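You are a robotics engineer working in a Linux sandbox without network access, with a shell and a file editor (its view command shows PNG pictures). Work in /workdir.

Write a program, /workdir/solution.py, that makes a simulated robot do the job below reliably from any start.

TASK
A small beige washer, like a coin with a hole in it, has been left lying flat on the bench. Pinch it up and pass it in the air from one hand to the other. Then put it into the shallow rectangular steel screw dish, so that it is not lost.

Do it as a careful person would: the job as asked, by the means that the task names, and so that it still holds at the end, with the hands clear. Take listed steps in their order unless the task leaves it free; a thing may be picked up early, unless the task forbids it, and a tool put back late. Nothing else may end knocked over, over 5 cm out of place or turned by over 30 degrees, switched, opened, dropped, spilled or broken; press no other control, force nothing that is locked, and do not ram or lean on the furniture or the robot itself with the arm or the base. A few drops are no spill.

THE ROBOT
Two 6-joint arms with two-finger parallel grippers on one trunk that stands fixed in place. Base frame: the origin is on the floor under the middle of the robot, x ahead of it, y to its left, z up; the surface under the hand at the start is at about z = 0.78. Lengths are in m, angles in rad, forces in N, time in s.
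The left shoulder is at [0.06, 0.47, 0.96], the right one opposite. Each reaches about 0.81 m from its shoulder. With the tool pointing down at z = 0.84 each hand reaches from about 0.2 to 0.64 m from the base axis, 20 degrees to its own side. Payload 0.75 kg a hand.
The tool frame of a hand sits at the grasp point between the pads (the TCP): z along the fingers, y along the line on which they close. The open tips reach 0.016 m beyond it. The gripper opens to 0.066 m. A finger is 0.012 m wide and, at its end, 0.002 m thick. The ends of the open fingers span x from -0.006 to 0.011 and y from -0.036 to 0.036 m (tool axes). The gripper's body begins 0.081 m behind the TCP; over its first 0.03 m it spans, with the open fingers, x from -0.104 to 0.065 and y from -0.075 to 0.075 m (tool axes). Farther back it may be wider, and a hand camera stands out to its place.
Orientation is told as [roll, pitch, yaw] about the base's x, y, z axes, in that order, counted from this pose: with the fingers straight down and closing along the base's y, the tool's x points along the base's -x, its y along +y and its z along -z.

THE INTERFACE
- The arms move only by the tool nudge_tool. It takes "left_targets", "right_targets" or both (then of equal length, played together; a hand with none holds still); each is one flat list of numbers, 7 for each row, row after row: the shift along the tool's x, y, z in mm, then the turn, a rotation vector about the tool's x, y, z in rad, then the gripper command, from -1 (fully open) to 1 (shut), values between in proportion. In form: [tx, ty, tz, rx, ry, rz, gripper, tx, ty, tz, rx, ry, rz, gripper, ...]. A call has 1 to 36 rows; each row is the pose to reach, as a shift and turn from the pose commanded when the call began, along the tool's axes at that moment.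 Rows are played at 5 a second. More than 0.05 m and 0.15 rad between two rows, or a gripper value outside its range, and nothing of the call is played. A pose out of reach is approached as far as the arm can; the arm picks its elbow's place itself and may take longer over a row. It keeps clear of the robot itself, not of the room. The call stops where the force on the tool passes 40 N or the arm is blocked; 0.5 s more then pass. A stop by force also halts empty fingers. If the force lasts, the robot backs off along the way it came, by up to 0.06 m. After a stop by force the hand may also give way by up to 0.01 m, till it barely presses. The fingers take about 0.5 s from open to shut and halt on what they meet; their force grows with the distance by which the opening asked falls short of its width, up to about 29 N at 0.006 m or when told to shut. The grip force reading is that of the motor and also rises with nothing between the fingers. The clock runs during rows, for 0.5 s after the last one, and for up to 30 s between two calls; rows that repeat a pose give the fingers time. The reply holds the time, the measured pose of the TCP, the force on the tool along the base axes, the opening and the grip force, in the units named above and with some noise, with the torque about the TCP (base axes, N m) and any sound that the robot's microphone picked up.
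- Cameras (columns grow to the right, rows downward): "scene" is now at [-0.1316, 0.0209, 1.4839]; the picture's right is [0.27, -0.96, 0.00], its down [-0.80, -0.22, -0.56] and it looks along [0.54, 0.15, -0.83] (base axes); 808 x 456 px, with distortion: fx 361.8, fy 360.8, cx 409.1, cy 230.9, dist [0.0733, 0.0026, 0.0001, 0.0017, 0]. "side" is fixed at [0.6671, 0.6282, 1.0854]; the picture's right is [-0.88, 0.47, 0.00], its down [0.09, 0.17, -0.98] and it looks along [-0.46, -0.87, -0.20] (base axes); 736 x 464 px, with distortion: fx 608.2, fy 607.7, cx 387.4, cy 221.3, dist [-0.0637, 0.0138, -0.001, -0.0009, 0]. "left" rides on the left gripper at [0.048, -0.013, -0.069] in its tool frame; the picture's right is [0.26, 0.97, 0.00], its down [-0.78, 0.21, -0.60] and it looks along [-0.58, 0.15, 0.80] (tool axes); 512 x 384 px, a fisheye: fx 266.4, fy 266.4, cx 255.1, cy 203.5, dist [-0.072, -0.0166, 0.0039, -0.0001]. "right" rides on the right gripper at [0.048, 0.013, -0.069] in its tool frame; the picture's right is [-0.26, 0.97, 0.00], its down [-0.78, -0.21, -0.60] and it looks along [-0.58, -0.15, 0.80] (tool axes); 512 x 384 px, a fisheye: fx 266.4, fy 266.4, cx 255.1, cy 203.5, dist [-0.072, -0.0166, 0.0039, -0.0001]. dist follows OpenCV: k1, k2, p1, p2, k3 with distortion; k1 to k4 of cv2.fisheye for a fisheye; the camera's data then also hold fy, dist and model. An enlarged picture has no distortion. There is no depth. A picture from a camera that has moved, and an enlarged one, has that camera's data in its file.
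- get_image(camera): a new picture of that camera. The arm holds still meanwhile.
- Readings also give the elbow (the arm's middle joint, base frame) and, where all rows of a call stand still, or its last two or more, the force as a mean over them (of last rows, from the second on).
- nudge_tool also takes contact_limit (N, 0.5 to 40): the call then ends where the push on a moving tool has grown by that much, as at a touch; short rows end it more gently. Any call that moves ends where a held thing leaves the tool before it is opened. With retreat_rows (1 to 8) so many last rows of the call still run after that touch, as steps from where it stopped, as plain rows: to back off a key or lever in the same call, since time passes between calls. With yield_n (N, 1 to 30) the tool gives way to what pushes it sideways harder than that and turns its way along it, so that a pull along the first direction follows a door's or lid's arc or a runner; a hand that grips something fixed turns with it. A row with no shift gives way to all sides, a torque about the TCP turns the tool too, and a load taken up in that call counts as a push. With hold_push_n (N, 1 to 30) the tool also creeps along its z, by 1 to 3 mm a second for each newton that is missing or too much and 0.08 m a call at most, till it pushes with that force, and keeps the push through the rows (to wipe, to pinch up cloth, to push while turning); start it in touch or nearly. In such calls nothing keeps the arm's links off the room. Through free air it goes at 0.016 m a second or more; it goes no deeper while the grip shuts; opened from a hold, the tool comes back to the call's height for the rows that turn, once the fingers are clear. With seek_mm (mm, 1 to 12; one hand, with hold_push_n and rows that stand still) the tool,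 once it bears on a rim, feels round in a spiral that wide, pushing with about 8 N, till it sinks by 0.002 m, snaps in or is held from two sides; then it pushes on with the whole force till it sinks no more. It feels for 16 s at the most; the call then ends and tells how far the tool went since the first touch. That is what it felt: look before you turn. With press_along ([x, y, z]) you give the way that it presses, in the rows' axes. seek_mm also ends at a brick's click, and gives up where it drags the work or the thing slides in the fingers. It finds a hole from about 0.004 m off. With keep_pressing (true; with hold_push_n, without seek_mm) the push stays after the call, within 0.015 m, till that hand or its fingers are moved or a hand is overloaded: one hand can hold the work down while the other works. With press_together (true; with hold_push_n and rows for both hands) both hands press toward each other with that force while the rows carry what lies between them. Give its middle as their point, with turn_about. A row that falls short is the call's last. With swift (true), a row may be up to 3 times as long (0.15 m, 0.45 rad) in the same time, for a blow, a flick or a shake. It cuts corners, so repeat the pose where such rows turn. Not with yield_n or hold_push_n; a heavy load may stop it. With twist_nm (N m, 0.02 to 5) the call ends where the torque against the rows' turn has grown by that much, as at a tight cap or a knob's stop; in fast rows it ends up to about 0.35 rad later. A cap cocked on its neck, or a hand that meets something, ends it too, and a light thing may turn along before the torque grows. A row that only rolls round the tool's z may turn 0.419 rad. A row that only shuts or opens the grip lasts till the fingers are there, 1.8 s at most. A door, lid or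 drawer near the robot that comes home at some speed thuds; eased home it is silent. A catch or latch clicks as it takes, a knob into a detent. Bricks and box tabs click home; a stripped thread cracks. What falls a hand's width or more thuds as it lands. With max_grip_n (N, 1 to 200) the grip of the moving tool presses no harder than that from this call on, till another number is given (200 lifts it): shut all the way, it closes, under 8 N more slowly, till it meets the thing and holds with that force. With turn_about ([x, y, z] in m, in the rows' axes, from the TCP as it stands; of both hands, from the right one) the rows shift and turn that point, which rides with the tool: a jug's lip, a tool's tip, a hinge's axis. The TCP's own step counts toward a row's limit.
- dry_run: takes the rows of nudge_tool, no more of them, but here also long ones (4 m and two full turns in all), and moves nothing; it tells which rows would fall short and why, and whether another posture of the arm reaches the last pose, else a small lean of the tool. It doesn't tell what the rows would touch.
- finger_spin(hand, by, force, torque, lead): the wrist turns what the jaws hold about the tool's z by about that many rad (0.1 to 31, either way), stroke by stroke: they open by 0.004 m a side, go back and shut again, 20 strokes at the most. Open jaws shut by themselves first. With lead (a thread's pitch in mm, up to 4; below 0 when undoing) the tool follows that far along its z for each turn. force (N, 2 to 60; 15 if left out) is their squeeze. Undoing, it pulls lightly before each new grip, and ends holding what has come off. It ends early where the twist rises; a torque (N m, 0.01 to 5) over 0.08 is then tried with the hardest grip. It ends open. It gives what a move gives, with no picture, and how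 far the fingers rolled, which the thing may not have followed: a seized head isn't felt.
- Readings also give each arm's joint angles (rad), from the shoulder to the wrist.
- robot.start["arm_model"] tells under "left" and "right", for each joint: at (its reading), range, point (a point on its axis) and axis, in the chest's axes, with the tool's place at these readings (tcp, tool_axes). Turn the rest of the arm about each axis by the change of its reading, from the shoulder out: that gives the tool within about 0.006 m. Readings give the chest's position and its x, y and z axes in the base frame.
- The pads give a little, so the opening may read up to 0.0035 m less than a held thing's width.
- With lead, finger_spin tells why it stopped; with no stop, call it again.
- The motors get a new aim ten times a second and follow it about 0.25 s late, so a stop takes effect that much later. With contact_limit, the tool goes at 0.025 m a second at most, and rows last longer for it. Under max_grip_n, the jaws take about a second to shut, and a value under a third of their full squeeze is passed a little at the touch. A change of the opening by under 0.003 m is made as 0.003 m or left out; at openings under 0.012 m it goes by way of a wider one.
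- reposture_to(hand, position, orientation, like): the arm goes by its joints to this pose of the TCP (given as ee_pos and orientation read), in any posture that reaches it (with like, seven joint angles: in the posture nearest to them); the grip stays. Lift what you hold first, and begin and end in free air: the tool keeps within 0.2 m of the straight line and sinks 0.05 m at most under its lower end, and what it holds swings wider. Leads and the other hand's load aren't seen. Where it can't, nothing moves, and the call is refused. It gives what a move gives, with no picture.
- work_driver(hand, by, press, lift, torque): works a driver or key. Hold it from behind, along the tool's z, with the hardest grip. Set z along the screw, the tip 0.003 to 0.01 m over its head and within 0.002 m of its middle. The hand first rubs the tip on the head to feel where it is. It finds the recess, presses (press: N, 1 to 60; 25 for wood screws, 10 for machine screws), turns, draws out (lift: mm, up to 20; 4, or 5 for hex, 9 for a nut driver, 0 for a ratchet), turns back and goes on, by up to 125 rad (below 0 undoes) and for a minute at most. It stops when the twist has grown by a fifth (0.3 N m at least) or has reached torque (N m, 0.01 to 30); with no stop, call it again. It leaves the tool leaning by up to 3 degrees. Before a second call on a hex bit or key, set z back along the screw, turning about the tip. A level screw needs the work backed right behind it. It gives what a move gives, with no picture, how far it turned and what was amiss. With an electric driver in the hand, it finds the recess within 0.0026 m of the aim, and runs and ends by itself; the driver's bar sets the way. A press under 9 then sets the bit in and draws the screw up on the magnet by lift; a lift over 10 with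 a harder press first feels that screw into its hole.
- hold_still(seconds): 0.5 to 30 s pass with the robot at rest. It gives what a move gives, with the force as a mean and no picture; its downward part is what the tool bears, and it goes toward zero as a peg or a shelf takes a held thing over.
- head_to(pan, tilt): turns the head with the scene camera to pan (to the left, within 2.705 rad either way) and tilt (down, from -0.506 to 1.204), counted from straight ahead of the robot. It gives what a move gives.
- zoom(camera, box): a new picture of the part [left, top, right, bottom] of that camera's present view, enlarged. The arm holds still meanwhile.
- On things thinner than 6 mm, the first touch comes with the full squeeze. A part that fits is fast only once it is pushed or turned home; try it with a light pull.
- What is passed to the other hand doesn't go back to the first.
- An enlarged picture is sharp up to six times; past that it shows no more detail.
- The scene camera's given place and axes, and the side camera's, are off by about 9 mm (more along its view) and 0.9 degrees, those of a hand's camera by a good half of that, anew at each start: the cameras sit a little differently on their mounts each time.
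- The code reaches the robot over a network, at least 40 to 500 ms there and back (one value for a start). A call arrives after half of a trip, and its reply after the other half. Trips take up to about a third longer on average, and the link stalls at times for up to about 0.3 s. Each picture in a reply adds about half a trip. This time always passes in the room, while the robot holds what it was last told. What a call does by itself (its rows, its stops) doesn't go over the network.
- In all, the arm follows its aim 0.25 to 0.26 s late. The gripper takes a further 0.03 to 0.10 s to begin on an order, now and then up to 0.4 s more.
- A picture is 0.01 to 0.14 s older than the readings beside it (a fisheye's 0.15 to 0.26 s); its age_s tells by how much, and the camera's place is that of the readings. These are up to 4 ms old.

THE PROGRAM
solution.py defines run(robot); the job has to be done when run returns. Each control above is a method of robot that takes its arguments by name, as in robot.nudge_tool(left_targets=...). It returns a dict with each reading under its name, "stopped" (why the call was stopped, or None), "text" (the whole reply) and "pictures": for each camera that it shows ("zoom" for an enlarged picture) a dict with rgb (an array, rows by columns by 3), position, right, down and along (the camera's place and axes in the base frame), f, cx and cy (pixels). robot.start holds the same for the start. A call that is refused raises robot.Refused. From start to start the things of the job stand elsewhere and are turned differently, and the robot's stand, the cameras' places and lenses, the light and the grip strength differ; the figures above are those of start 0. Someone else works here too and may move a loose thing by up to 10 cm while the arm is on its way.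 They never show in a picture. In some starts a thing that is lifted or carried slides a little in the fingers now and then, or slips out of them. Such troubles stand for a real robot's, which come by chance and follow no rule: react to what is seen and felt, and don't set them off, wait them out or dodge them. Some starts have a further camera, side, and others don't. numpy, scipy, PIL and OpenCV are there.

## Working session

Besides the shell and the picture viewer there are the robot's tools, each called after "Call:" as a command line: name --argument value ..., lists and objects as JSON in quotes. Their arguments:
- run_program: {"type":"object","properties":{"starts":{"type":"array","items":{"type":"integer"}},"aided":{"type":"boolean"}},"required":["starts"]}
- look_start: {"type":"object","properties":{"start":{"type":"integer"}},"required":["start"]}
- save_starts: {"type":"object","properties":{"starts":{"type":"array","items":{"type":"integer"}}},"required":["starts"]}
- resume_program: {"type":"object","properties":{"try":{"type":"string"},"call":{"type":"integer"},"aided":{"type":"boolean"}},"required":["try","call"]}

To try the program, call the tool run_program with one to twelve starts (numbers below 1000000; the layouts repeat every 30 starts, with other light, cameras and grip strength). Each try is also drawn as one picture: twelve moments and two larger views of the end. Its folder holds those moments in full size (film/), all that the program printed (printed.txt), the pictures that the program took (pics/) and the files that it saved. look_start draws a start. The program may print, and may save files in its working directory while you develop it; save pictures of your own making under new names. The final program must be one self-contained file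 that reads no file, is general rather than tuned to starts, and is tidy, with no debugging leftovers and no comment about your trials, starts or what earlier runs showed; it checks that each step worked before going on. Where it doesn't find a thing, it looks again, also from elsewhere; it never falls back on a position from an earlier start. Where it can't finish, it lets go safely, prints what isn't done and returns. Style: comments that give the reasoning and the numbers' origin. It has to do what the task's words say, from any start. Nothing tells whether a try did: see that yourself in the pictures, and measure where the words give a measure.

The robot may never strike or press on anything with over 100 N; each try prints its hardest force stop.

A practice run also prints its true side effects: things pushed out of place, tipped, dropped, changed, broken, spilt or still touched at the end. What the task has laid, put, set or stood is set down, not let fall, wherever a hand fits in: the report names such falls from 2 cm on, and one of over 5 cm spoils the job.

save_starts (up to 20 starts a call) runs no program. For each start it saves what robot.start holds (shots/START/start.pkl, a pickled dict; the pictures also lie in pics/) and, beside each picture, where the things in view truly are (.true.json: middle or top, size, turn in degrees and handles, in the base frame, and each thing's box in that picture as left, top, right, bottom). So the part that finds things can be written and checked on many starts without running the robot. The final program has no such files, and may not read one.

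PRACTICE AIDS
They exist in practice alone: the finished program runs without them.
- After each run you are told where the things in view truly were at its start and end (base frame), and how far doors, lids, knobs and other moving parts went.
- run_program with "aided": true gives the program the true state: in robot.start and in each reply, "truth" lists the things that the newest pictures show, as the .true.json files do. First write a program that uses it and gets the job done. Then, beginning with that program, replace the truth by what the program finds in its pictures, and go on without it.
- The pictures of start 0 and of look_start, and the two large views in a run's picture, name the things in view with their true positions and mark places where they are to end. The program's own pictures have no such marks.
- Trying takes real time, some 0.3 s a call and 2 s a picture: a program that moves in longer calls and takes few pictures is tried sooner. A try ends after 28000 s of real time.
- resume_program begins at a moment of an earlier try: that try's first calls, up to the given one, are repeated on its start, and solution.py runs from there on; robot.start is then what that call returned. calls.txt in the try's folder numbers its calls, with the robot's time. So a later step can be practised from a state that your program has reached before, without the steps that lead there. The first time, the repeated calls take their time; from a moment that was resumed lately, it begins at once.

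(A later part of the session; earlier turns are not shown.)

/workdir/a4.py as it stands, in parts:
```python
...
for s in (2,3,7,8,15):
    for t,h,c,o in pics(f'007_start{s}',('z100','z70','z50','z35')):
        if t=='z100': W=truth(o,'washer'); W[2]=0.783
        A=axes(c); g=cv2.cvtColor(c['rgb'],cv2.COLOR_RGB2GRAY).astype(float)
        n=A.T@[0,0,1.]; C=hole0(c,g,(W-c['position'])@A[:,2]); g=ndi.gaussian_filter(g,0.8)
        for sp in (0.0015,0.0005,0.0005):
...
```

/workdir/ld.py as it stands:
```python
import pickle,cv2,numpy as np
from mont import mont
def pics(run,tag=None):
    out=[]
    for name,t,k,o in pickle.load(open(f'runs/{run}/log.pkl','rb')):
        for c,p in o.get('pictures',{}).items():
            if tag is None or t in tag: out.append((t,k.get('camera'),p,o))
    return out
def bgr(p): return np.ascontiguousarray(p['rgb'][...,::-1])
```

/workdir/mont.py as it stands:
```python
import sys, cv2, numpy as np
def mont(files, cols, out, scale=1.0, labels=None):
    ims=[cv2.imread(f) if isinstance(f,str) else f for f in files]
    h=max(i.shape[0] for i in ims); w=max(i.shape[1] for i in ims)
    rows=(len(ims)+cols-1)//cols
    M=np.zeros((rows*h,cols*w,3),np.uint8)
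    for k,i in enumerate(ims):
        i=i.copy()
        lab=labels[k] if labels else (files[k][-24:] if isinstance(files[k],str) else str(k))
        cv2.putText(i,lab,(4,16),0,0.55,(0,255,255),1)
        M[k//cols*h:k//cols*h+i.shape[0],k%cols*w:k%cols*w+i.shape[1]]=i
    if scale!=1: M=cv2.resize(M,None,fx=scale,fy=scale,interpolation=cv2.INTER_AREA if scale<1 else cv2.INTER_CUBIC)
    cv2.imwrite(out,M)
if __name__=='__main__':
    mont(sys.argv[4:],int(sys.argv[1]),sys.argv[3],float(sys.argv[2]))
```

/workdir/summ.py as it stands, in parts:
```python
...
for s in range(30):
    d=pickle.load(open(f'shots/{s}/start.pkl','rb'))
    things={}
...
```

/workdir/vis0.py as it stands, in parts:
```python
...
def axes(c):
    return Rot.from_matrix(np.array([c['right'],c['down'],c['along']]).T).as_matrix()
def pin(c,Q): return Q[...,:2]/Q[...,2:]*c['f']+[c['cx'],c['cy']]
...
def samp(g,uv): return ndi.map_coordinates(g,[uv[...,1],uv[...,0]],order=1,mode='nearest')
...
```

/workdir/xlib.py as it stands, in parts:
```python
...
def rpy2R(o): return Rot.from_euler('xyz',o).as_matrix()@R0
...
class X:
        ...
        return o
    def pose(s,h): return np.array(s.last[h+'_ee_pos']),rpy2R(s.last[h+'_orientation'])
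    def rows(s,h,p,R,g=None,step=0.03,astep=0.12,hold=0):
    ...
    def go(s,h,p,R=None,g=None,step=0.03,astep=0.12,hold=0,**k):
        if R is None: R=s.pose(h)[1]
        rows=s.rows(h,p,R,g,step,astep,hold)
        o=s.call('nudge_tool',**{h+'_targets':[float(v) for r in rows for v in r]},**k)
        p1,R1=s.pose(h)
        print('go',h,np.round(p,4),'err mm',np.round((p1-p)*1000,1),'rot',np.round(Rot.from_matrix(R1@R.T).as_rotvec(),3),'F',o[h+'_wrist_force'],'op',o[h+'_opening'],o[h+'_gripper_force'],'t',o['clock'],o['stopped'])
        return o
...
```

```bash
cd /workdir; cat > a5.py <<'E'
exec(open('vis0.py').read())
from ld import *
np.set_printoptions(linewidth=220,suppress=True,precision=2)
# nominal mount
M={}
for h in('left','right'):
    ps=[];Rs=[]
    for s in range(30):
        st=pickle.load(open(f'shots/{s}/start.pkl','rb')); c=st['pictures'][h]; R=rpy2R(st[h+'_orientation'])
        ps.append(R.T@(c['position']-st[h+'_ee_pos'])); Rs.append(R.T@axes(c))
    rr=Rot.from_matrix(Rs); M[h]=(np.mean(ps,0),rr.mean().as_matrix())
    print(h,np.mean(ps,0)*1000,np.std(ps,0)*1000,np.std((rr*rr.mean().inv()).as_rotvec(),0)*1000); print(np.round(M[h][1].T,4).tolist())
def segs(sh,w):
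    hw,gap,th,a1,b1,a2,b2,dz=sh; out=[]
    for s in(1,-1):
        y=s*(w/2+gap); P1=np.array([hw,y,16+dz]);P2=np.array([-hw,y,16-dz]);P3=P1+[0,s*th,0]
        for A,B,n in((P2+14*np.array([-a2,s*b2,-1]),P2,14),(P2,P1,10),(P1,P3,2),(P3,P3+14*np.array([a1,s*b1,-1]),14)):
            t=(np.arange(n)+1)/(n+1); out+=[(A+(B-A)*k,s*(B-A)/np.linalg.norm(B-A)) for k in t]
    return np.array([o[0] for o in out])/1000,np.array([o[1] for o in out])
def proj(c,h,x,P): 
    p,A=M[h]; A=Rot.from_rotvec(x[3:6]/1000).as_matrix()@A
    return pin(c,(P-p-x[:3]/1000)@A)
def normals(c,h,x,P,T):
    u=proj(c,h,x,P); t=proj(c,h,x,P+T*1e-4)-u; t/=np.linalg.norm(t,axis=1)[:,None]; return u,np.c_[t[:,1],-t[:,0]]
sh=np.array([5,0,1.35,.325,.48,.325,.09,0])
data=[];keys=[]
for s in(2,3,7,8,9,15):
    for t,h,c,o in pics(f'007_start{s}',('tips','tips2','z35','z50')):
        g=np.log(ndi.gaussian_filter(cv2.cvtColor(c['rgb'],cv2.COLOR_RGB2GRAY).astype(float),0.8)+10)
        w=o.get(h+'_opening'); 
        if w is None: w={'tips':0.0659,'tips2':None}.get(t)
        if (s,h) not in keys: keys.append((s,h))
        data.append([s,h,t,c,g,w])
# openings from the last move before each picture
for s in(2,3,7,8,9,15):
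    last=None;k=[d for d in data if d[0]==s];i=0
    for name,t,a,o in pickle.load(open(f'runs/007_start{s}/log.pkl','rb')):
        if 'left_opening' in o: last=o
        if t in('tips','tips2','z35','z50'): k[i][5]=last[k[i][1]+'_opening']*1000;i+=1
X={}
for d in data:
    s,h,t,c,g,w=d
    if t!='tips': continue
    P,T=segs(sh,w); best=(-1,0)
    for dz in np.arange(-12,13,2.):
      for dx in np.arange(-12,13,1.):
        for dy in np.arange(-10,11,1.):
            x=np.array([dx,dy,dz,0,0,0]); u,n=normals(c,h,x,P,T); sc=np.mean(samp(g,u+5*n)-samp(g,u-5*n))
            if sc>best[0]: best=(sc,x)
    X[s,h]=best[1]; print(s,h,best)
def measure(d,span):
    s,h,t,c,g,w=d; P,T=segs(sh,w); u,n=normals(c,h,X[s,h],P,T); k=np.arange(-span,span+.01,.25)
    I=np.exp(samp(g,u[:,None]+n[:,None]*k[None,:,None])); G=np.gradient(I,axis=1); j=G.argmax(1)
    ok=(u>span+2).all(1)&(u<510-span).all(1)&(j>0)&(j<len(k)-1)&(G.max(1)>1)
    return u+n*k[j][:,None],n,ok
for span in(12,6,3,3):
    ms=[measure(d,span) for d in data]
    def f(v):
        r=[v[8:].reshape(-1,6)[:,3:].ravel()/9*0.3]
        for d,(e,n,ok) in zip(data,ms):
            i=keys.index((d[0],d[1])); r.append(((proj(d[3],d[1],v[8+6*i:14+6*i],segs(v[:8],d[5])[0])-e)*n).sum(1)[ok])
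        return np.concatenate(r)
    r=least_squares(f,np.r_[sh,np.concatenate([X[k] for k in keys])],loss='soft_l1',f_scale=0.5,max_nfev=12)
    sh=r.x[:8]
    for i,k in enumerate(keys): X[k]=r.x[8+6*i:14+6*i]
    print(span,np.round(sh,3).tolist(),np.median(np.abs(r.fun)),np.percentile(np.abs(r.fun),90))
for k in keys: print(k,X[k])
pickle.dump(X,open('camX.pkl','wb'))
I=[]
for d in data[:6]:
    im=bgr(d[3]); 
    for u in proj(d[3],d[1],X[d[0],d[1]],segs(sh,d[5])[0]): cv2.circle(im,tuple(int(round(a)) for a in u),1,(0,0,255),-1)
    I.append(im)
mont(I,3,'v/a.png',0.8)
E
time python3 a5.py
```

```text
left [ 48.03 -12.65 -69.51] [0.65 0.58 0.16] [1.26 1.03 1.06]
[[0.2559, 0.9667, 0.0002], [-0.7757, 0.2055, -0.5967], [-0.5769, 0.1525, 0.8025]]
right [ 47.73  12.75 -70.51] [0.26 0.25 0.21] [0.98 1.16 1.01]
[[-0.256, 0.9667, 0.0001], [-0.7757, -0.2053, -0.5967], [-0.5768, -0.1528, 0.8024]]
2 left (np.float64(1.0194194649527137), array([-6.,  7.,  0.,  0.,  0.,  0.]))
2 right (np.float64(0.9134725727606956), array([-1.,  3.,  2.,  0.,  0.,  0.]))
3 right (np.float64(0.5503745496236745), array([-4.,  6.,  6.,  0.,  0.,  0.]))
3 left (np.float64(0.9527367532531337), array([-2.,  0.,  0.,  0.,  0.,  0.]))
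7 right (np.float64(0.9647863743148818), array([-3.,  4.,  2.,  0.,  0.,  0.]))
7 left (np.float64(0.8710521740747701), array([-11.,   3.,   8.,   0.,   0.,   0.]))
8 left (np.float64(0.9522418575488892), array([-1.,  0., -2.,  0.,  0.,  0.]))
8 right (np.float64(0.7895442999874829), array([-9., -5., 10.,  0.,  0.,  0.]))
9 left (np.float64(0.8679661835867851), array([ 2.,  3., -4.,  0.,  0.,  0.]))
9 right (np.float64(0.8405462780508592), array([-5.,  2.,  4.,  0.,  0.,  0.]))
15 right (np.float64(0.9920671328107943), array([-3.,  4.,  6.,  0.,  0.,  0.]))
15 left (np.float64(0.9126714809334319), array([-12.,   2.,   8.,   0.,   0.,   0.]))
12 [5.474, -0.1, 1.632, 0.167, 0.555, 0.297, 0.107, 0.408] 0.7422512958328746 2.467875906824361
6 [5.091, -0.119, 1.81, 0.166, 0.498, 0.358, 0.101, 0.107] 0.44675802716592394 1.3822988484099241
3 [5.047, -0.093, 1.627, 0.191, 0.454, 0.341, 0.092, 0.021] 0.25261062138412893 0.6386211857574768
3 [5.039, -0.087, 1.631, 0.192, 0.45, 0.334, 0.09, 0.028] 0.25450716728241163 0.6233945533578775
(2, 'left') [-6.51  5.66 -1.79 -7.87 -1.26 -7.54]
(2, 'right') [-2.69  2.63  1.94 -8.33  4.51  6.24]
(3, 'right') [-4.23  5.59  7.19 -9.41 -3.41 16.09]
(3, 'left') [-3.27 -0.53 -0.5   1.38  1.77 -7.72]
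(7, 'right') [-3.29  4.17  1.92 -1.95 -6.64  1.99]
(7, 'left') [-10.9    3.35   8.2    2.43  -4.17   5.62]
(8, 'left') [-2.22  0.26 -2.71  1.71  4.24 -2.44]
(8, 'right') [-9.81 -4.66  9.04 -0.07  6.3   7.73]
(9, 'left') [ 1.28  3.42 -2.91  6.72 -7.07 -8.82]
(9, 'right') [-5.57  1.77  2.17 -9.32  7.4   2.32]
(15, 'right') [-3.91  3.63  5.26 -5.13  1.32 -2.85]
(15, 'left') [-12.49   1.43   7.07  -3.11  -3.91  -1.76]
real	1m46.569s
user	1m41.328s
sys	0m0.439s
```

View /workdir/v/a.png

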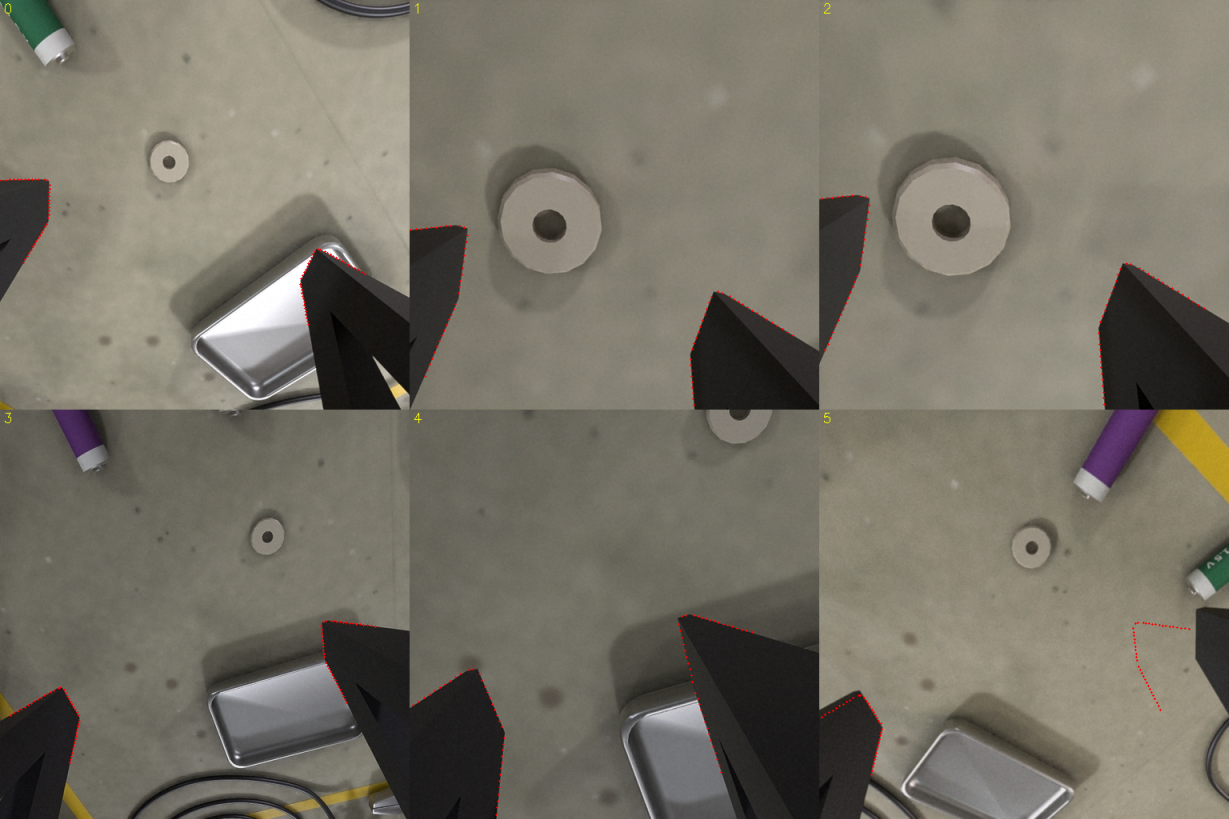

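```bash
mkdir -p /workdir/src; cd /workdir; cat > src/10_base.py <<'E'
import cv2
import numpy as np
from scipy import ndimage
from scipy.optimize import least_squares
from scipy.spatial.transform import Rotation

MM = 1e-3
UP = np.array([0.0, 0.0, 1.0])
SIDE = {"left": 1.0, "right": -1.0}

# ---- The robot (task sheet; finger outline measured in enlarged pictures) ----
BENCH_Z = 0.78
FULL_OPENING = 66 * MM
FINGERS_DOWN = np.diag([-1.0, 1.0, -1.0])   # the tool's axes at roll = pitch = yaw = 0
TIP = np.array([2.5, 0.0, 16.0]) * MM       # midway between the fingers' ends, tool axes
TIP_HALF_WIDTH = 5.0 * MM                   # a finger ends in a flat edge 10 mm long ...
TIP_THICKNESS = 1.6 * MM                    # ... and this thick

# ---- The things (measured in enlarged pictures) ----
WASHER_RADIUS = 9.0 * MM                    # a 16-sided disc; radii are to its corners
WASHER_THICKNESS = 3.0 * MM
HOLE_RADIUS = 2.95 * MM
FACE_RADII = (8.4 * MM, WASHER_RADIUS)      # the chamfered face, and the plain one
DISH_SIZE = np.array([100.0, 70.0]) * MM    # over the rim
DISH_CORNER = 11 * MM
DISH_HEIGHT = 14 * MM
DISH_FLOOR = 3 * MM                         # of the floor above the bench


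class Unfinished(Exception):
    """A step can't be done; the text tells why."""


# --------------------------------------------------------------------------
# Geometry and cameras
# --------------------------------------------------------------------------

def unit(v):
    v = np.asarray(v, float)
    return v / np.linalg.norm(v, axis=-1, keepdims=True)


def turn(rotvec):
    return cv2.Rodrigues(np.asarray(rotvec, float))[0]


def rotvec_of(R):
    return Rotation.from_matrix(R).as_rotvec()


def turn_between(a, b):
    """The smallest rotation that takes direction a to direction b."""
    axis = np.cross(a, b)
    sine = np.linalg.norm(axis)
    return turn(axis / max(sine, 1e-12) * np.arctan2(sine, a @ b))


def frame(z, x):
    """Axes (as columns) with this z, and with x as near to the given one as can be."""
    z = unit(z)
    x = unit(x - z * (z @ x))
    return np.column_stack([x, np.cross(z, x), z])


def heading(angle):
    angle = np.asarray(angle, float)
    return np.stack([np.cos(angle), np.sin(angle), np.zeros_like(angle)], -1)


class View:
    """A picture with its camera, placed in whichever frame the caller works in."""

    def __init__(self, picture, position=None, axes=None):
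        self.picture = picture
        self.rgb = np.asarray(picture["rgb"], np.float32)
        self.size = np.array(self.rgb.shape[1::-1])
        self.focal = np.array([picture["f"], picture.get("fy", picture["f"])])
        self.centre = np.array([picture["cx"], picture["cy"]])
        if position is None:
            position = picture["position"]
            axes = frame(picture["along"], np.asarray(picture["right"], float))
        self.position, self.axes = np.asarray(position, float), axes

    def placed(self, position, axes):
        return View(self.picture, position, axes)

    def project(self, points):
        """Pixels of points, with OpenCV's lens models where the picture has distortion."""
        seen = (points - self.position) @ self.axes
        xy = seen[..., :2] / np.maximum(seen[..., 2:], 1e-4)
        k = self.picture.get("dist")
        if k is not None:
            r2 = np.sum(xy ** 2, -1, keepdims=True) + 1e-12
            if self.picture.get("model") == "fisheye":
                angle = np.arctan(np.sqrt(r2))
                xy = xy * angle / np.sqrt(r2) * np.polyval([*k[::-1], 1.0], angle ** 2)
            else:   # the tangential terms are under half a pixel
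                xy = xy * np.polyval([k[4], k[1], k[0], 1.0], r2)
        return xy * self.focal + self.centre

    def shows(self, pixels, margin=1):
        return np.all((pixels >= margin) & (pixels < self.size - 1 - margin), -1)

    def smoothed(self, sigma):
        return cv2.GaussianBlur(self.rgb, (0, 0), sigma)


def sample(image, pixels):
    """The image's values at pixels of any shape."""
    at = [pixels[..., 1], pixels[..., 0]]
    if image.ndim == 2:
        return ndimage.map_coordinates(image, at, order=1, mode="nearest")
    return np.stack([sample(image[..., c], pixels) for c in range(image.shape[2])], -1)


class Plan:
    """A view redrawn square-on to a plane, so that things there have their true size and shape."""

    def __init__(self, view, middle, axes, half_size, pitch):
        self.axes, self.pitch = axes, pitch
        half = np.round(np.broadcast_to(half_size, 2) / pitch).astype(int)
        self.origin = middle - axes[:, :2] @ half * pitch
        columns, rows = np.meshgrid(np.arange(2 * half[0] + 1), np.arange(2 * half[1] + 1))
        pixels = view.project(self.point(np.stack([columns, rows], -1))).astype(np.float32)
        self.valid = view.shows(pixels)
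        # Smooth as much as the redrawing shrinks, so that grain averages out.
        shrink = pitch * view.focal[0] / np.linalg.norm(middle - view.position)
        self.rgb = cv2.remap(view.smoothed(max(0.4, 0.4 * shrink)), pixels, None,
                             cv2.INTER_LINEAR, borderMode=cv2.BORDER_REPLICATE)
        self.grey = self.rgb.mean(-1)

    def point(self, cells):
        return self.origin + np.asarray(cells) * self.pitch @ self.axes[:, :2].T

    def cell(self, points):
        return (points - self.origin) @ self.axes[:, :2] / self.pitch


def peaks(score, spacing, count):
    """Cells (column, row) of the highest local maxima, best first."""
    rows, columns = np.nonzero((score == ndimage.maximum_filter(score, spacing)) & (score > 0))
    best = np.argsort(-score[rows, columns])[:count]
    return np.column_stack([columns[best], rows[best]])


def peak_position(values, index):
    """Where each row's peak at index lies between the samples, by a parabola."""
    index = np.clip(index, 1, values.shape[1] - 2)
    before, at, after = (values[np.arange(len(index)), index + i] for i in (-1, 0, 1))
    return index + np.clip(0.5 * (before - after) / np.minimum(before - 2 * at + after, -1e-9), -1, 1)

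E
cat > src/20_tips.py <<'E'

# --------------------------------------------------------------------------
# Seeing the fingertips
# --------------------------------------------------------------------------

def camera_mount(hand):
    """Place and axes of a hand's camera in its tool frame, as the task sheet gives them."""
    s = SIDE[hand]
    return (np.array([48.0, -13.0 * s, -69.5]) * MM,
            frame([-0.577, 0.153 * s, 0.802], np.array([0.256 * s, 0.967, 0.0])))


def fingertip_outline(opening):
    """Points on the last 12 mm of the fingers' outline as their camera sees it, with tangents."""
    points, tangents = [], []
    for s in (1, -1):
        far = TIP + [-TIP_HALF_WIDTH, s * opening / 2, 0]
        near = TIP + [TIP_HALF_WIDTH, s * opening / 2, 0]
        outer = near + [0, s * TIP_THICKNESS, 0]
        corners = [far + 12 * MM * np.array([-0.334, s * 0.09, -1]), far, near, outer,
                   outer + 12 * MM * np.array([0.192, s * 0.45, -1])]
        for a, b, count in zip(corners, corners[1:], (12, 10, 2, 12)):
            for t in np.arange(1, count + 1) / (count + 1):
                points.append(a + (b - a) * t)
                tangents.append(s * unit(b - a))
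    return np.array(points), np.array(tangents)


def outline_in(view, points, tangents):
    """An outline's pixels, and there its outward normals."""
    pixels = view.project(points)
    along = unit(view.project(points + 0.1 * MM * tangents) - pixels)
    return pixels, np.stack([along[..., 1], -along[..., 0]], -1)


def locate_camera(view, opening):
    """The camera's true place and axes in the tool frame, from the dark fingertips in its picture.

    view stands at the nominal mount. Returns None unless both fingers' outlines fit.
    """
    points, tangents = fingertip_outline(opening)
    grey = view.smoothed(0.8).mean(-1)
    # Coarse: the mount is off by up to 12 mm across the view and 24 mm along it. Both fingers
    # have to stand out, and one bright edge mustn't outweigh the rest, hence log and clip.
    log = np.log(grey + 10)
    across = np.arange(-14, 14.1, 0.7) * MM
    best, shift = -1.0, None
    for depth in np.arange(-24, 24.1, 1.5) * MM:
        shifts = np.stack(np.meshgrid(across, across, [depth]), -1).reshape(-1, 3) @ view.axes.T
        pixels, normals = outline_in(view, points[::2] - shifts[:, None], tangents[::2])
        step = np.clip(sample(log, pixels + 4 * normals) - sample(log, pixels - 4 * normals), -0.5, 0.5)
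        score = step.reshape(len(shifts), 2, -1).mean(2).min(1)
        if score.max() > best:
            best, shift = score.max(), shifts[score.argmax()]

    def moved(x):
        return view.placed(view.position + x[:3] * MM, turn(x[3:] * MM) @ view.axes)

    x = np.r_[shift / MM, 0, 0, 0]
    for reach in (8, 4, 3):
        pixels, normals = outline_in(moved(x), points, tangents)
        offsets = np.arange(-reach, reach + 0.1, 0.25)
        rise = np.gradient(sample(grey, pixels[:, None] + normals[:, None] * offsets[:, None]), axis=1)
        edges = pixels + normals * offsets[rise.argmax(1)][:, None]
        usable = view.shows(edges, reach) & (rise.max(1) > 0.5)

        def misfit(x):
            return np.sum((moved(x).project(points) - edges) * normals, 1) * usable

        # The mount's axes are off by about 9 mrad; edges are good to half a pixel.
        x = least_squares(lambda x: np.r_[misfit(x) / 0.5, x[3:] / 9], x, loss="soft_l1").x
    fitting = (usable & (np.abs(misfit(x)) < 1.2)).reshape(2, -1).mean(1)
    return (moved(x).position, moved(x).axes) if fitting.min() > 0.6 else None

E
cat > t_tips.py <<'E'
import time
for f in ('10_base','20_tips'): exec(open(f'src/{f}.py').read())
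from ld import *
np.set_printoptions(linewidth=220,suppress=True,precision=2)
for s in(2,3,7,8,9,15):
    for name,t,a,o in pickle.load(open(f'runs/007_start{s}/log.pkl','rb')):
        if 'left_opening' in o: last=o
        if t in('tips','tips2','z35'):
            h=a['camera']; p,A=camera_mount(h); t0=time.time()
            r=locate_camera(View(o['pictures']['zoom'],p,A),last[h+'_opening'])
            if r is None: print(s,h,t,None); continue
            print(s,h,t,last[h+'_opening'],(r[0]-p)@A*1000,rotvec_of(r[1]@A.T)*1000,'tip in cam',(TIP-r[0])@r[1]*1000,'%.1fs'%(time.time()-t0))
E
python3 t_tips.py
```

```text
2 left tips 0.066 [4.74 5.46 1.62] [-8.07 -0.6  -7.09] tip in cam [ -4.81 -18.81  95.12] 0.9s
2 left z35 0.033 [4.64 5.75 1.26] [-7.87  1.42 -8.64] tip in cam [ -4.81 -18.91  95.51] 0.9s
2 right tips 0.066 [ 2.97 -0.87  0.67] [-4.01  3.51  8.34] tip in cam [ -3.72 -11.77  96.23] 0.8s
2 right tips2 0.0261 [ 2.57 -0.47 -0.3 ] [-8.97  4.84  8.64] tip in cam [ -3.69 -11.9   97.22] 1.0s
3 right tips 0.066 [-0.37 -4.86 21.16] [  4.38 -10.24   0.42] tip in cam [-0.41 -9.07 75.58] 0.8s
3 right z35 None
3 left tips 0.066 [-0.32  0.86 -0.17] [ 1.81  1.78 -7.01] tip in cam [  1.   -13.74  97.04] 0.8s
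3 left tips2 0.026 [-0.22  1.19 -0.71] [ 4.84  3.44 -8.29] tip in cam [  1.06 -13.84  97.61] 1.0s
7 right tips 0.066 [ 4.08 -0.4   0.65] [-2.02 -5.2   1.35] tip in cam [ -5.2  -13.11  96.12] 0.9s
7 right z35 None
7 left tips 0.066 [ 1.52  2.08 11.72] [ 2.74 -8.11  6.11] tip in cam [ -0.03 -15.79  85.  ] 0.8s
7 left tips2 0.026 [ 1.4   2.6  11.39] [ 3.96 -3.31  3.94] tip in cam [  0.01 -15.88  85.42] 1.0s
8 left tips 0.066 [ 0.4   1.31 -2.38] [-0.66  2.87 -3.07] tip in cam [  0.23 -14.14  99.26] 0.8s
8 left z35 0.033 [ 0.36  1.67 -2.77] [ 0.28  5.37 -4.6 ] tip in cam [  0.22 -14.25  99.69] 0.9s
8 right tips 0.066 [-2.5   1.06 11.29] [ 4.47 -5.61 10.12] tip in cam [  2.22 -14.73  85.43] 0.8s
8 right tips2 0.026 [-2.27  2.66 11.02] [ 2.94 12.69 12.05] tip in cam [  2.32 -14.78  85.97] 0.8s
9 left tips 0.0661 [ 4.31 -0.18 -4.34] [ 3.95 -4.14 -8.75] tip in cam [ -3.42 -13.25 101.13] 0.9s
9 left z35 0.0329 [ 4.36 -0.37 -4.21] [  5.69  -6.32 -10.47] tip in cam [ -3.35 -13.24 100.98] 1.0s
9 right tips 0.0661 [3.   1.44 2.4 ] [-3.47  7.09  4.81] tip in cam [ -3.81 -13.79  94.55] 0.9s
9 right tips2 0.0259 [2.92 1.84 2.44] [-5.68 11.18  6.28] tip in cam [ -3.76 -13.76  94.58] 1.0s
15 right tips 0.0659 [ 4.31 -1.87  3.7 ] [-0.49  3.18  0.12] tip in cam [ -5.18 -10.93  93.17] 0.8s
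15 right z35 None
15 left tips 0.0659 [-0.66  3.96 11.43] [-1.41 -3.8  -0.49] tip in cam [  1.51 -17.4   85.34] 0.7s
15 left tips2 0.0259 [-0.83  3.99 11.16] [-1.28 -4.54 -3.68] tip in cam [  1.58 -17.49  85.6 ] 0.7s
```

```bash
cd /workdir; ls; echo; cat src/10_base.py; echo ------; cat src/20_tips.py
```

```text
a1.py
a2.py
a3.py
a4.py
a5.py
camX.pkl
e1.py
e2.py
e3.py
e4.py
kin.py
ld.py
mont.py
pics
runs
shots
solution.py
src
start0
summ.py
t_tips.py
v
vis0.py
xlib.py

import cv2
import numpy as np
from scipy import ndimage
from scipy.optimize import least_squares
from scipy.spatial.transform import Rotation

MM = 1e-3
UP = np.array([0.0, 0.0, 1.0])
SIDE = {"left": 1.0, "right": -1.0}

# ---- The robot (task sheet; finger outline measured in enlarged pictures) ----
BENCH_Z = 0.78
FULL_OPENING = 66 * MM
FINGERS_DOWN = np.diag([-1.0, 1.0, -1.0])   # the tool's axes at roll = pitch = yaw = 0
TIP = np.array([2.5, 0.0, 16.0]) * MM       # midway between the fingers' ends, tool axes
TIP_HALF_WIDTH = 5.0 * MM                   # a finger ends in a flat edge 10 mm long ...
TIP_THICKNESS = 1.6 * MM                    # ... and this thick

# ---- The things (measured in enlarged pictures) ----
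WASHER_RADIUS = 9.0 * MM                    # a 16-sided disc; radii are to its corners
WASHER_THICKNESS = 3.0 * MM
HOLE_RADIUS = 2.95 * MM
FACE_RADII = (8.4 * MM, WASHER_RADIUS)      # the chamfered face, and the plain one
DISH_SIZE = np.array([100.0, 70.0]) * MM    # over the rim
DISH_CORNER = 11 * MM
DISH_HEIGHT = 14 * MM
DISH_FLOOR = 3 * MM                         # of the floor above the bench


class Unfinished(Exception):
    """A step can't be done; the text tells why."""


# --------------------------------------------------------------------------
# Geometry and cameras
# --------------------------------------------------------------------------

def unit(v):
    v = np.asarray(v, float)
    return v / np.linalg.norm(v, axis=-1, keepdims=True)


def turn(rotvec):
    return cv2.Rodrigues(np.asarray(rotvec, float))[0]


def rotvec_of(R):
    return Rotation.from_matrix(R).as_rotvec()


def turn_between(a, b):
    """The smallest rotation that takes direction a to direction b."""
    axis = np.cross(a, b)
    sine = np.linalg.norm(axis)
    return turn(axis / max(sine, 1e-12) * np.arctan2(sine, a @ b))


def frame(z, x):
    """Axes (as columns) with this z, and with x as near to the given one as can be."""
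    z = unit(z)
    x = unit(x - z * (z @ x))
    return np.column_stack([x, np.cross(z, x), z])


def heading(angle):
    angle = np.asarray(angle, float)
    return np.stack([np.cos(angle), np.sin(angle), np.zeros_like(angle)], -1)


class View:
    """A picture with its camera, placed in whichever frame the caller works in."""

    def __init__(self, picture, position=None, axes=None):
        self.picture = picture
        self.rgb = np.asarray(picture["rgb"], np.float32)
        self.size = np.array(self.rgb.shape[1::-1])
        self.focal = np.array([picture["f"], picture.get("fy", picture["f"])])
        self.centre = np.array([picture["cx"], picture["cy"]])
        if position is None:
            position = picture["position"]
            axes = frame(picture["along"], np.asarray(picture["right"], float))
        self.position, self.axes = np.asarray(position, float), axes

    def placed(self, position, axes):
        return View(self.picture, position, axes)

    def project(self, points):
        """Pixels of points, with OpenCV's lens models where the picture has distortion."""
        seen = (points - self.position) @ self.axes
        xy = seen[..., :2] / np.maximum(seen[..., 2:], 1e-4)
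        k = self.picture.get("dist")
        if k is not None:
            r2 = np.sum(xy ** 2, -1, keepdims=True) + 1e-12
            if self.picture.get("model") == "fisheye":
                angle = np.arctan(np.sqrt(r2))
                xy = xy * angle / np.sqrt(r2) * np.polyval([*k[::-1], 1.0], angle ** 2)
            else:   # the tangential terms are under half a pixel
                xy = xy * np.polyval([k[4], k[1], k[0], 1.0], r2)
        return xy * self.focal + self.centre

    def shows(self, pixels, margin=1):
        return np.all((pixels >= margin) & (pixels < self.size - 1 - margin), -1)

    def smoothed(self, sigma):
        return cv2.GaussianBlur(self.rgb, (0, 0), sigma)


def sample(image, pixels):
    """The image's values at pixels of any shape."""
    at = [pixels[..., 1], pixels[..., 0]]
    if image.ndim == 2:
        return ndimage.map_coordinates(image, at, order=1, mode="nearest")
    return np.stack([sample(image[..., c], pixels) for c in range(image.shape[2])], -1)


class Plan:
    """A view redrawn square-on to a plane, so that things there have their true size and shape."""

    def __init__(self, view, middle, axes, half_size, pitch):
        self.axes, self.pitch = axes, pitch
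        half = np.round(np.broadcast_to(half_size, 2) / pitch).astype(int)
        self.origin = middle - axes[:, :2] @ half * pitch
        columns, rows = np.meshgrid(np.arange(2 * half[0] + 1), np.arange(2 * half[1] + 1))
        pixels = view.project(self.point(np.stack([columns, rows], -1))).astype(np.float32)
        self.valid = view.shows(pixels)
        # Smooth as much as the redrawing shrinks, so that grain averages out.
        shrink = pitch * view.focal[0] / np.linalg.norm(middle - view.position)
        self.rgb = cv2.remap(view.smoothed(max(0.4, 0.4 * shrink)), pixels, None,
                             cv2.INTER_LINEAR, borderMode=cv2.BORDER_REPLICATE)
        self.grey = self.rgb.mean(-1)

    def point(self, cells):
        return self.origin + np.asarray(cells) * self.pitch @ self.axes[:, :2].T

    def cell(self, points):
        return (points - self.origin) @ self.axes[:, :2] / self.pitch


def peaks(score, spacing, count):
    """Cells (column, row) of the highest local maxima, best first."""
    rows, columns = np.nonzero((score == ndimage.maximum_filter(score, spacing)) & (score > 0))
    best = np.argsort(-score[rows, columns])[:count]
    return np.column_stack([columns[best], rows[best]])


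def peak_position(values, index):
    """Where each row's peak at index lies between the samples, by a parabola."""
    index = np.clip(index, 1, values.shape[1] - 2)
    before, at, after = (values[np.arange(len(index)), index + i] for i in (-1, 0, 1))
    return index + np.clip(0.5 * (before - after) / np.minimum(before - 2 * at + after, -1e-9), -1, 1)

------

# --------------------------------------------------------------------------
# Seeing the fingertips
# --------------------------------------------------------------------------

def camera_mount(hand):
    """Place and axes of a hand's camera in its tool frame, as the task sheet gives them."""
    s = SIDE[hand]
    return (np.array([48.0, -13.0 * s, -69.5]) * MM,
            frame([-0.577, 0.153 * s, 0.802], np.array([0.256 * s, 0.967, 0.0])))


def fingertip_outline(opening):
    """Points on the last 12 mm of the fingers' outline as their camera sees it, with tangents."""
    points, tangents = [], []
    for s in (1, -1):
        far = TIP + [-TIP_HALF_WIDTH, s * opening / 2, 0]
        near = TIP + [TIP_HALF_WIDTH, s * opening / 2, 0]
        outer = near + [0, s * TIP_THICKNESS, 0]
        corners = [far + 12 * MM * np.array([-0.334, s * 0.09, -1]), far, near, outer,
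                   outer + 12 * MM * np.array([0.192, s * 0.45, -1])]
        for a, b, count in zip(corners, corners[1:], (12, 10, 2, 12)):
            for t in np.arange(1, count + 1) / (count + 1):
                points.append(a + (b - a) * t)
                tangents.append(s * unit(b - a))
    return np.array(points), np.array(tangents)


def outline_in(view, points, tangents):
    """An outline's pixels, and there its outward normals."""
    pixels = view.project(points)
    along = unit(view.project(points + 0.1 * MM * tangents) - pixels)
    return pixels, np.stack([along[..., 1], -along[..., 0]], -1)


def locate_camera(view, opening):
    """The camera's true place and axes in the tool frame, from the dark fingertips in its picture.

    view stands at the nominal mount. Returns None unless both fingers' outlines fit.
    """
    points, tangents = fingertip_outline(opening)
    grey = view.smoothed(0.8).mean(-1)
    # Coarse: the mount is off by up to 12 mm across the view and 24 mm along it. Both fingers
    # have to stand out, and one bright edge mustn't outweigh the rest, hence log and clip.
    log = np.log(grey + 10)
    across = np.arange(-14, 14.1, 0.7) * MM
    best, shift = -1.0, None
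    for depth in np.arange(-24, 24.1, 1.5) * MM:
        shifts = np.stack(np.meshgrid(across, across, [depth]), -1).reshape(-1, 3) @ view.axes.T
        pixels, normals = outline_in(view, points[::2] - shifts[:, None], tangents[::2])
        step = np.clip(sample(log, pixels + 4 * normals) - sample(log, pixels - 4 * normals), -0.5, 0.5)
        score = step.reshape(len(shifts), 2, -1).mean(2).min(1)
        if score.max() > best:
            best, shift = score.max(), shifts[score.argmax()]

    def moved(x):
        return view.placed(view.position + x[:3] * MM, turn(x[3:] * MM) @ view.axes)

    x = np.r_[shift / MM, 0, 0, 0]
    for reach in (8, 4, 3):
        pixels, normals = outline_in(moved(x), points, tangents)
        offsets = np.arange(-reach, reach + 0.1, 0.25)
        rise = np.gradient(sample(grey, pixels[:, None] + normals[:, None] * offsets[:, None]), axis=1)
        edges = pixels + normals * offsets[rise.argmax(1)][:, None]
        usable = view.shows(edges, reach) & (rise.max(1) > 0.5)

        def misfit(x):
            return np.sum((moved(x).project(points) - edges) * normals, 1) * usable

        # The mount's axes are off by about 9 mrad; edges are good to half a pixel.
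        x = least_squares(lambda x: np.r_[misfit(x) / 0.5, x[3:] / 9], x, loss="soft_l1").x
    fitting = (usable & (np.abs(misfit(x)) < 1.2)).reshape(2, -1).mean(1)
    return (moved(x).position, moved(x).axes) if fitting.min() > 0.6 else None
```

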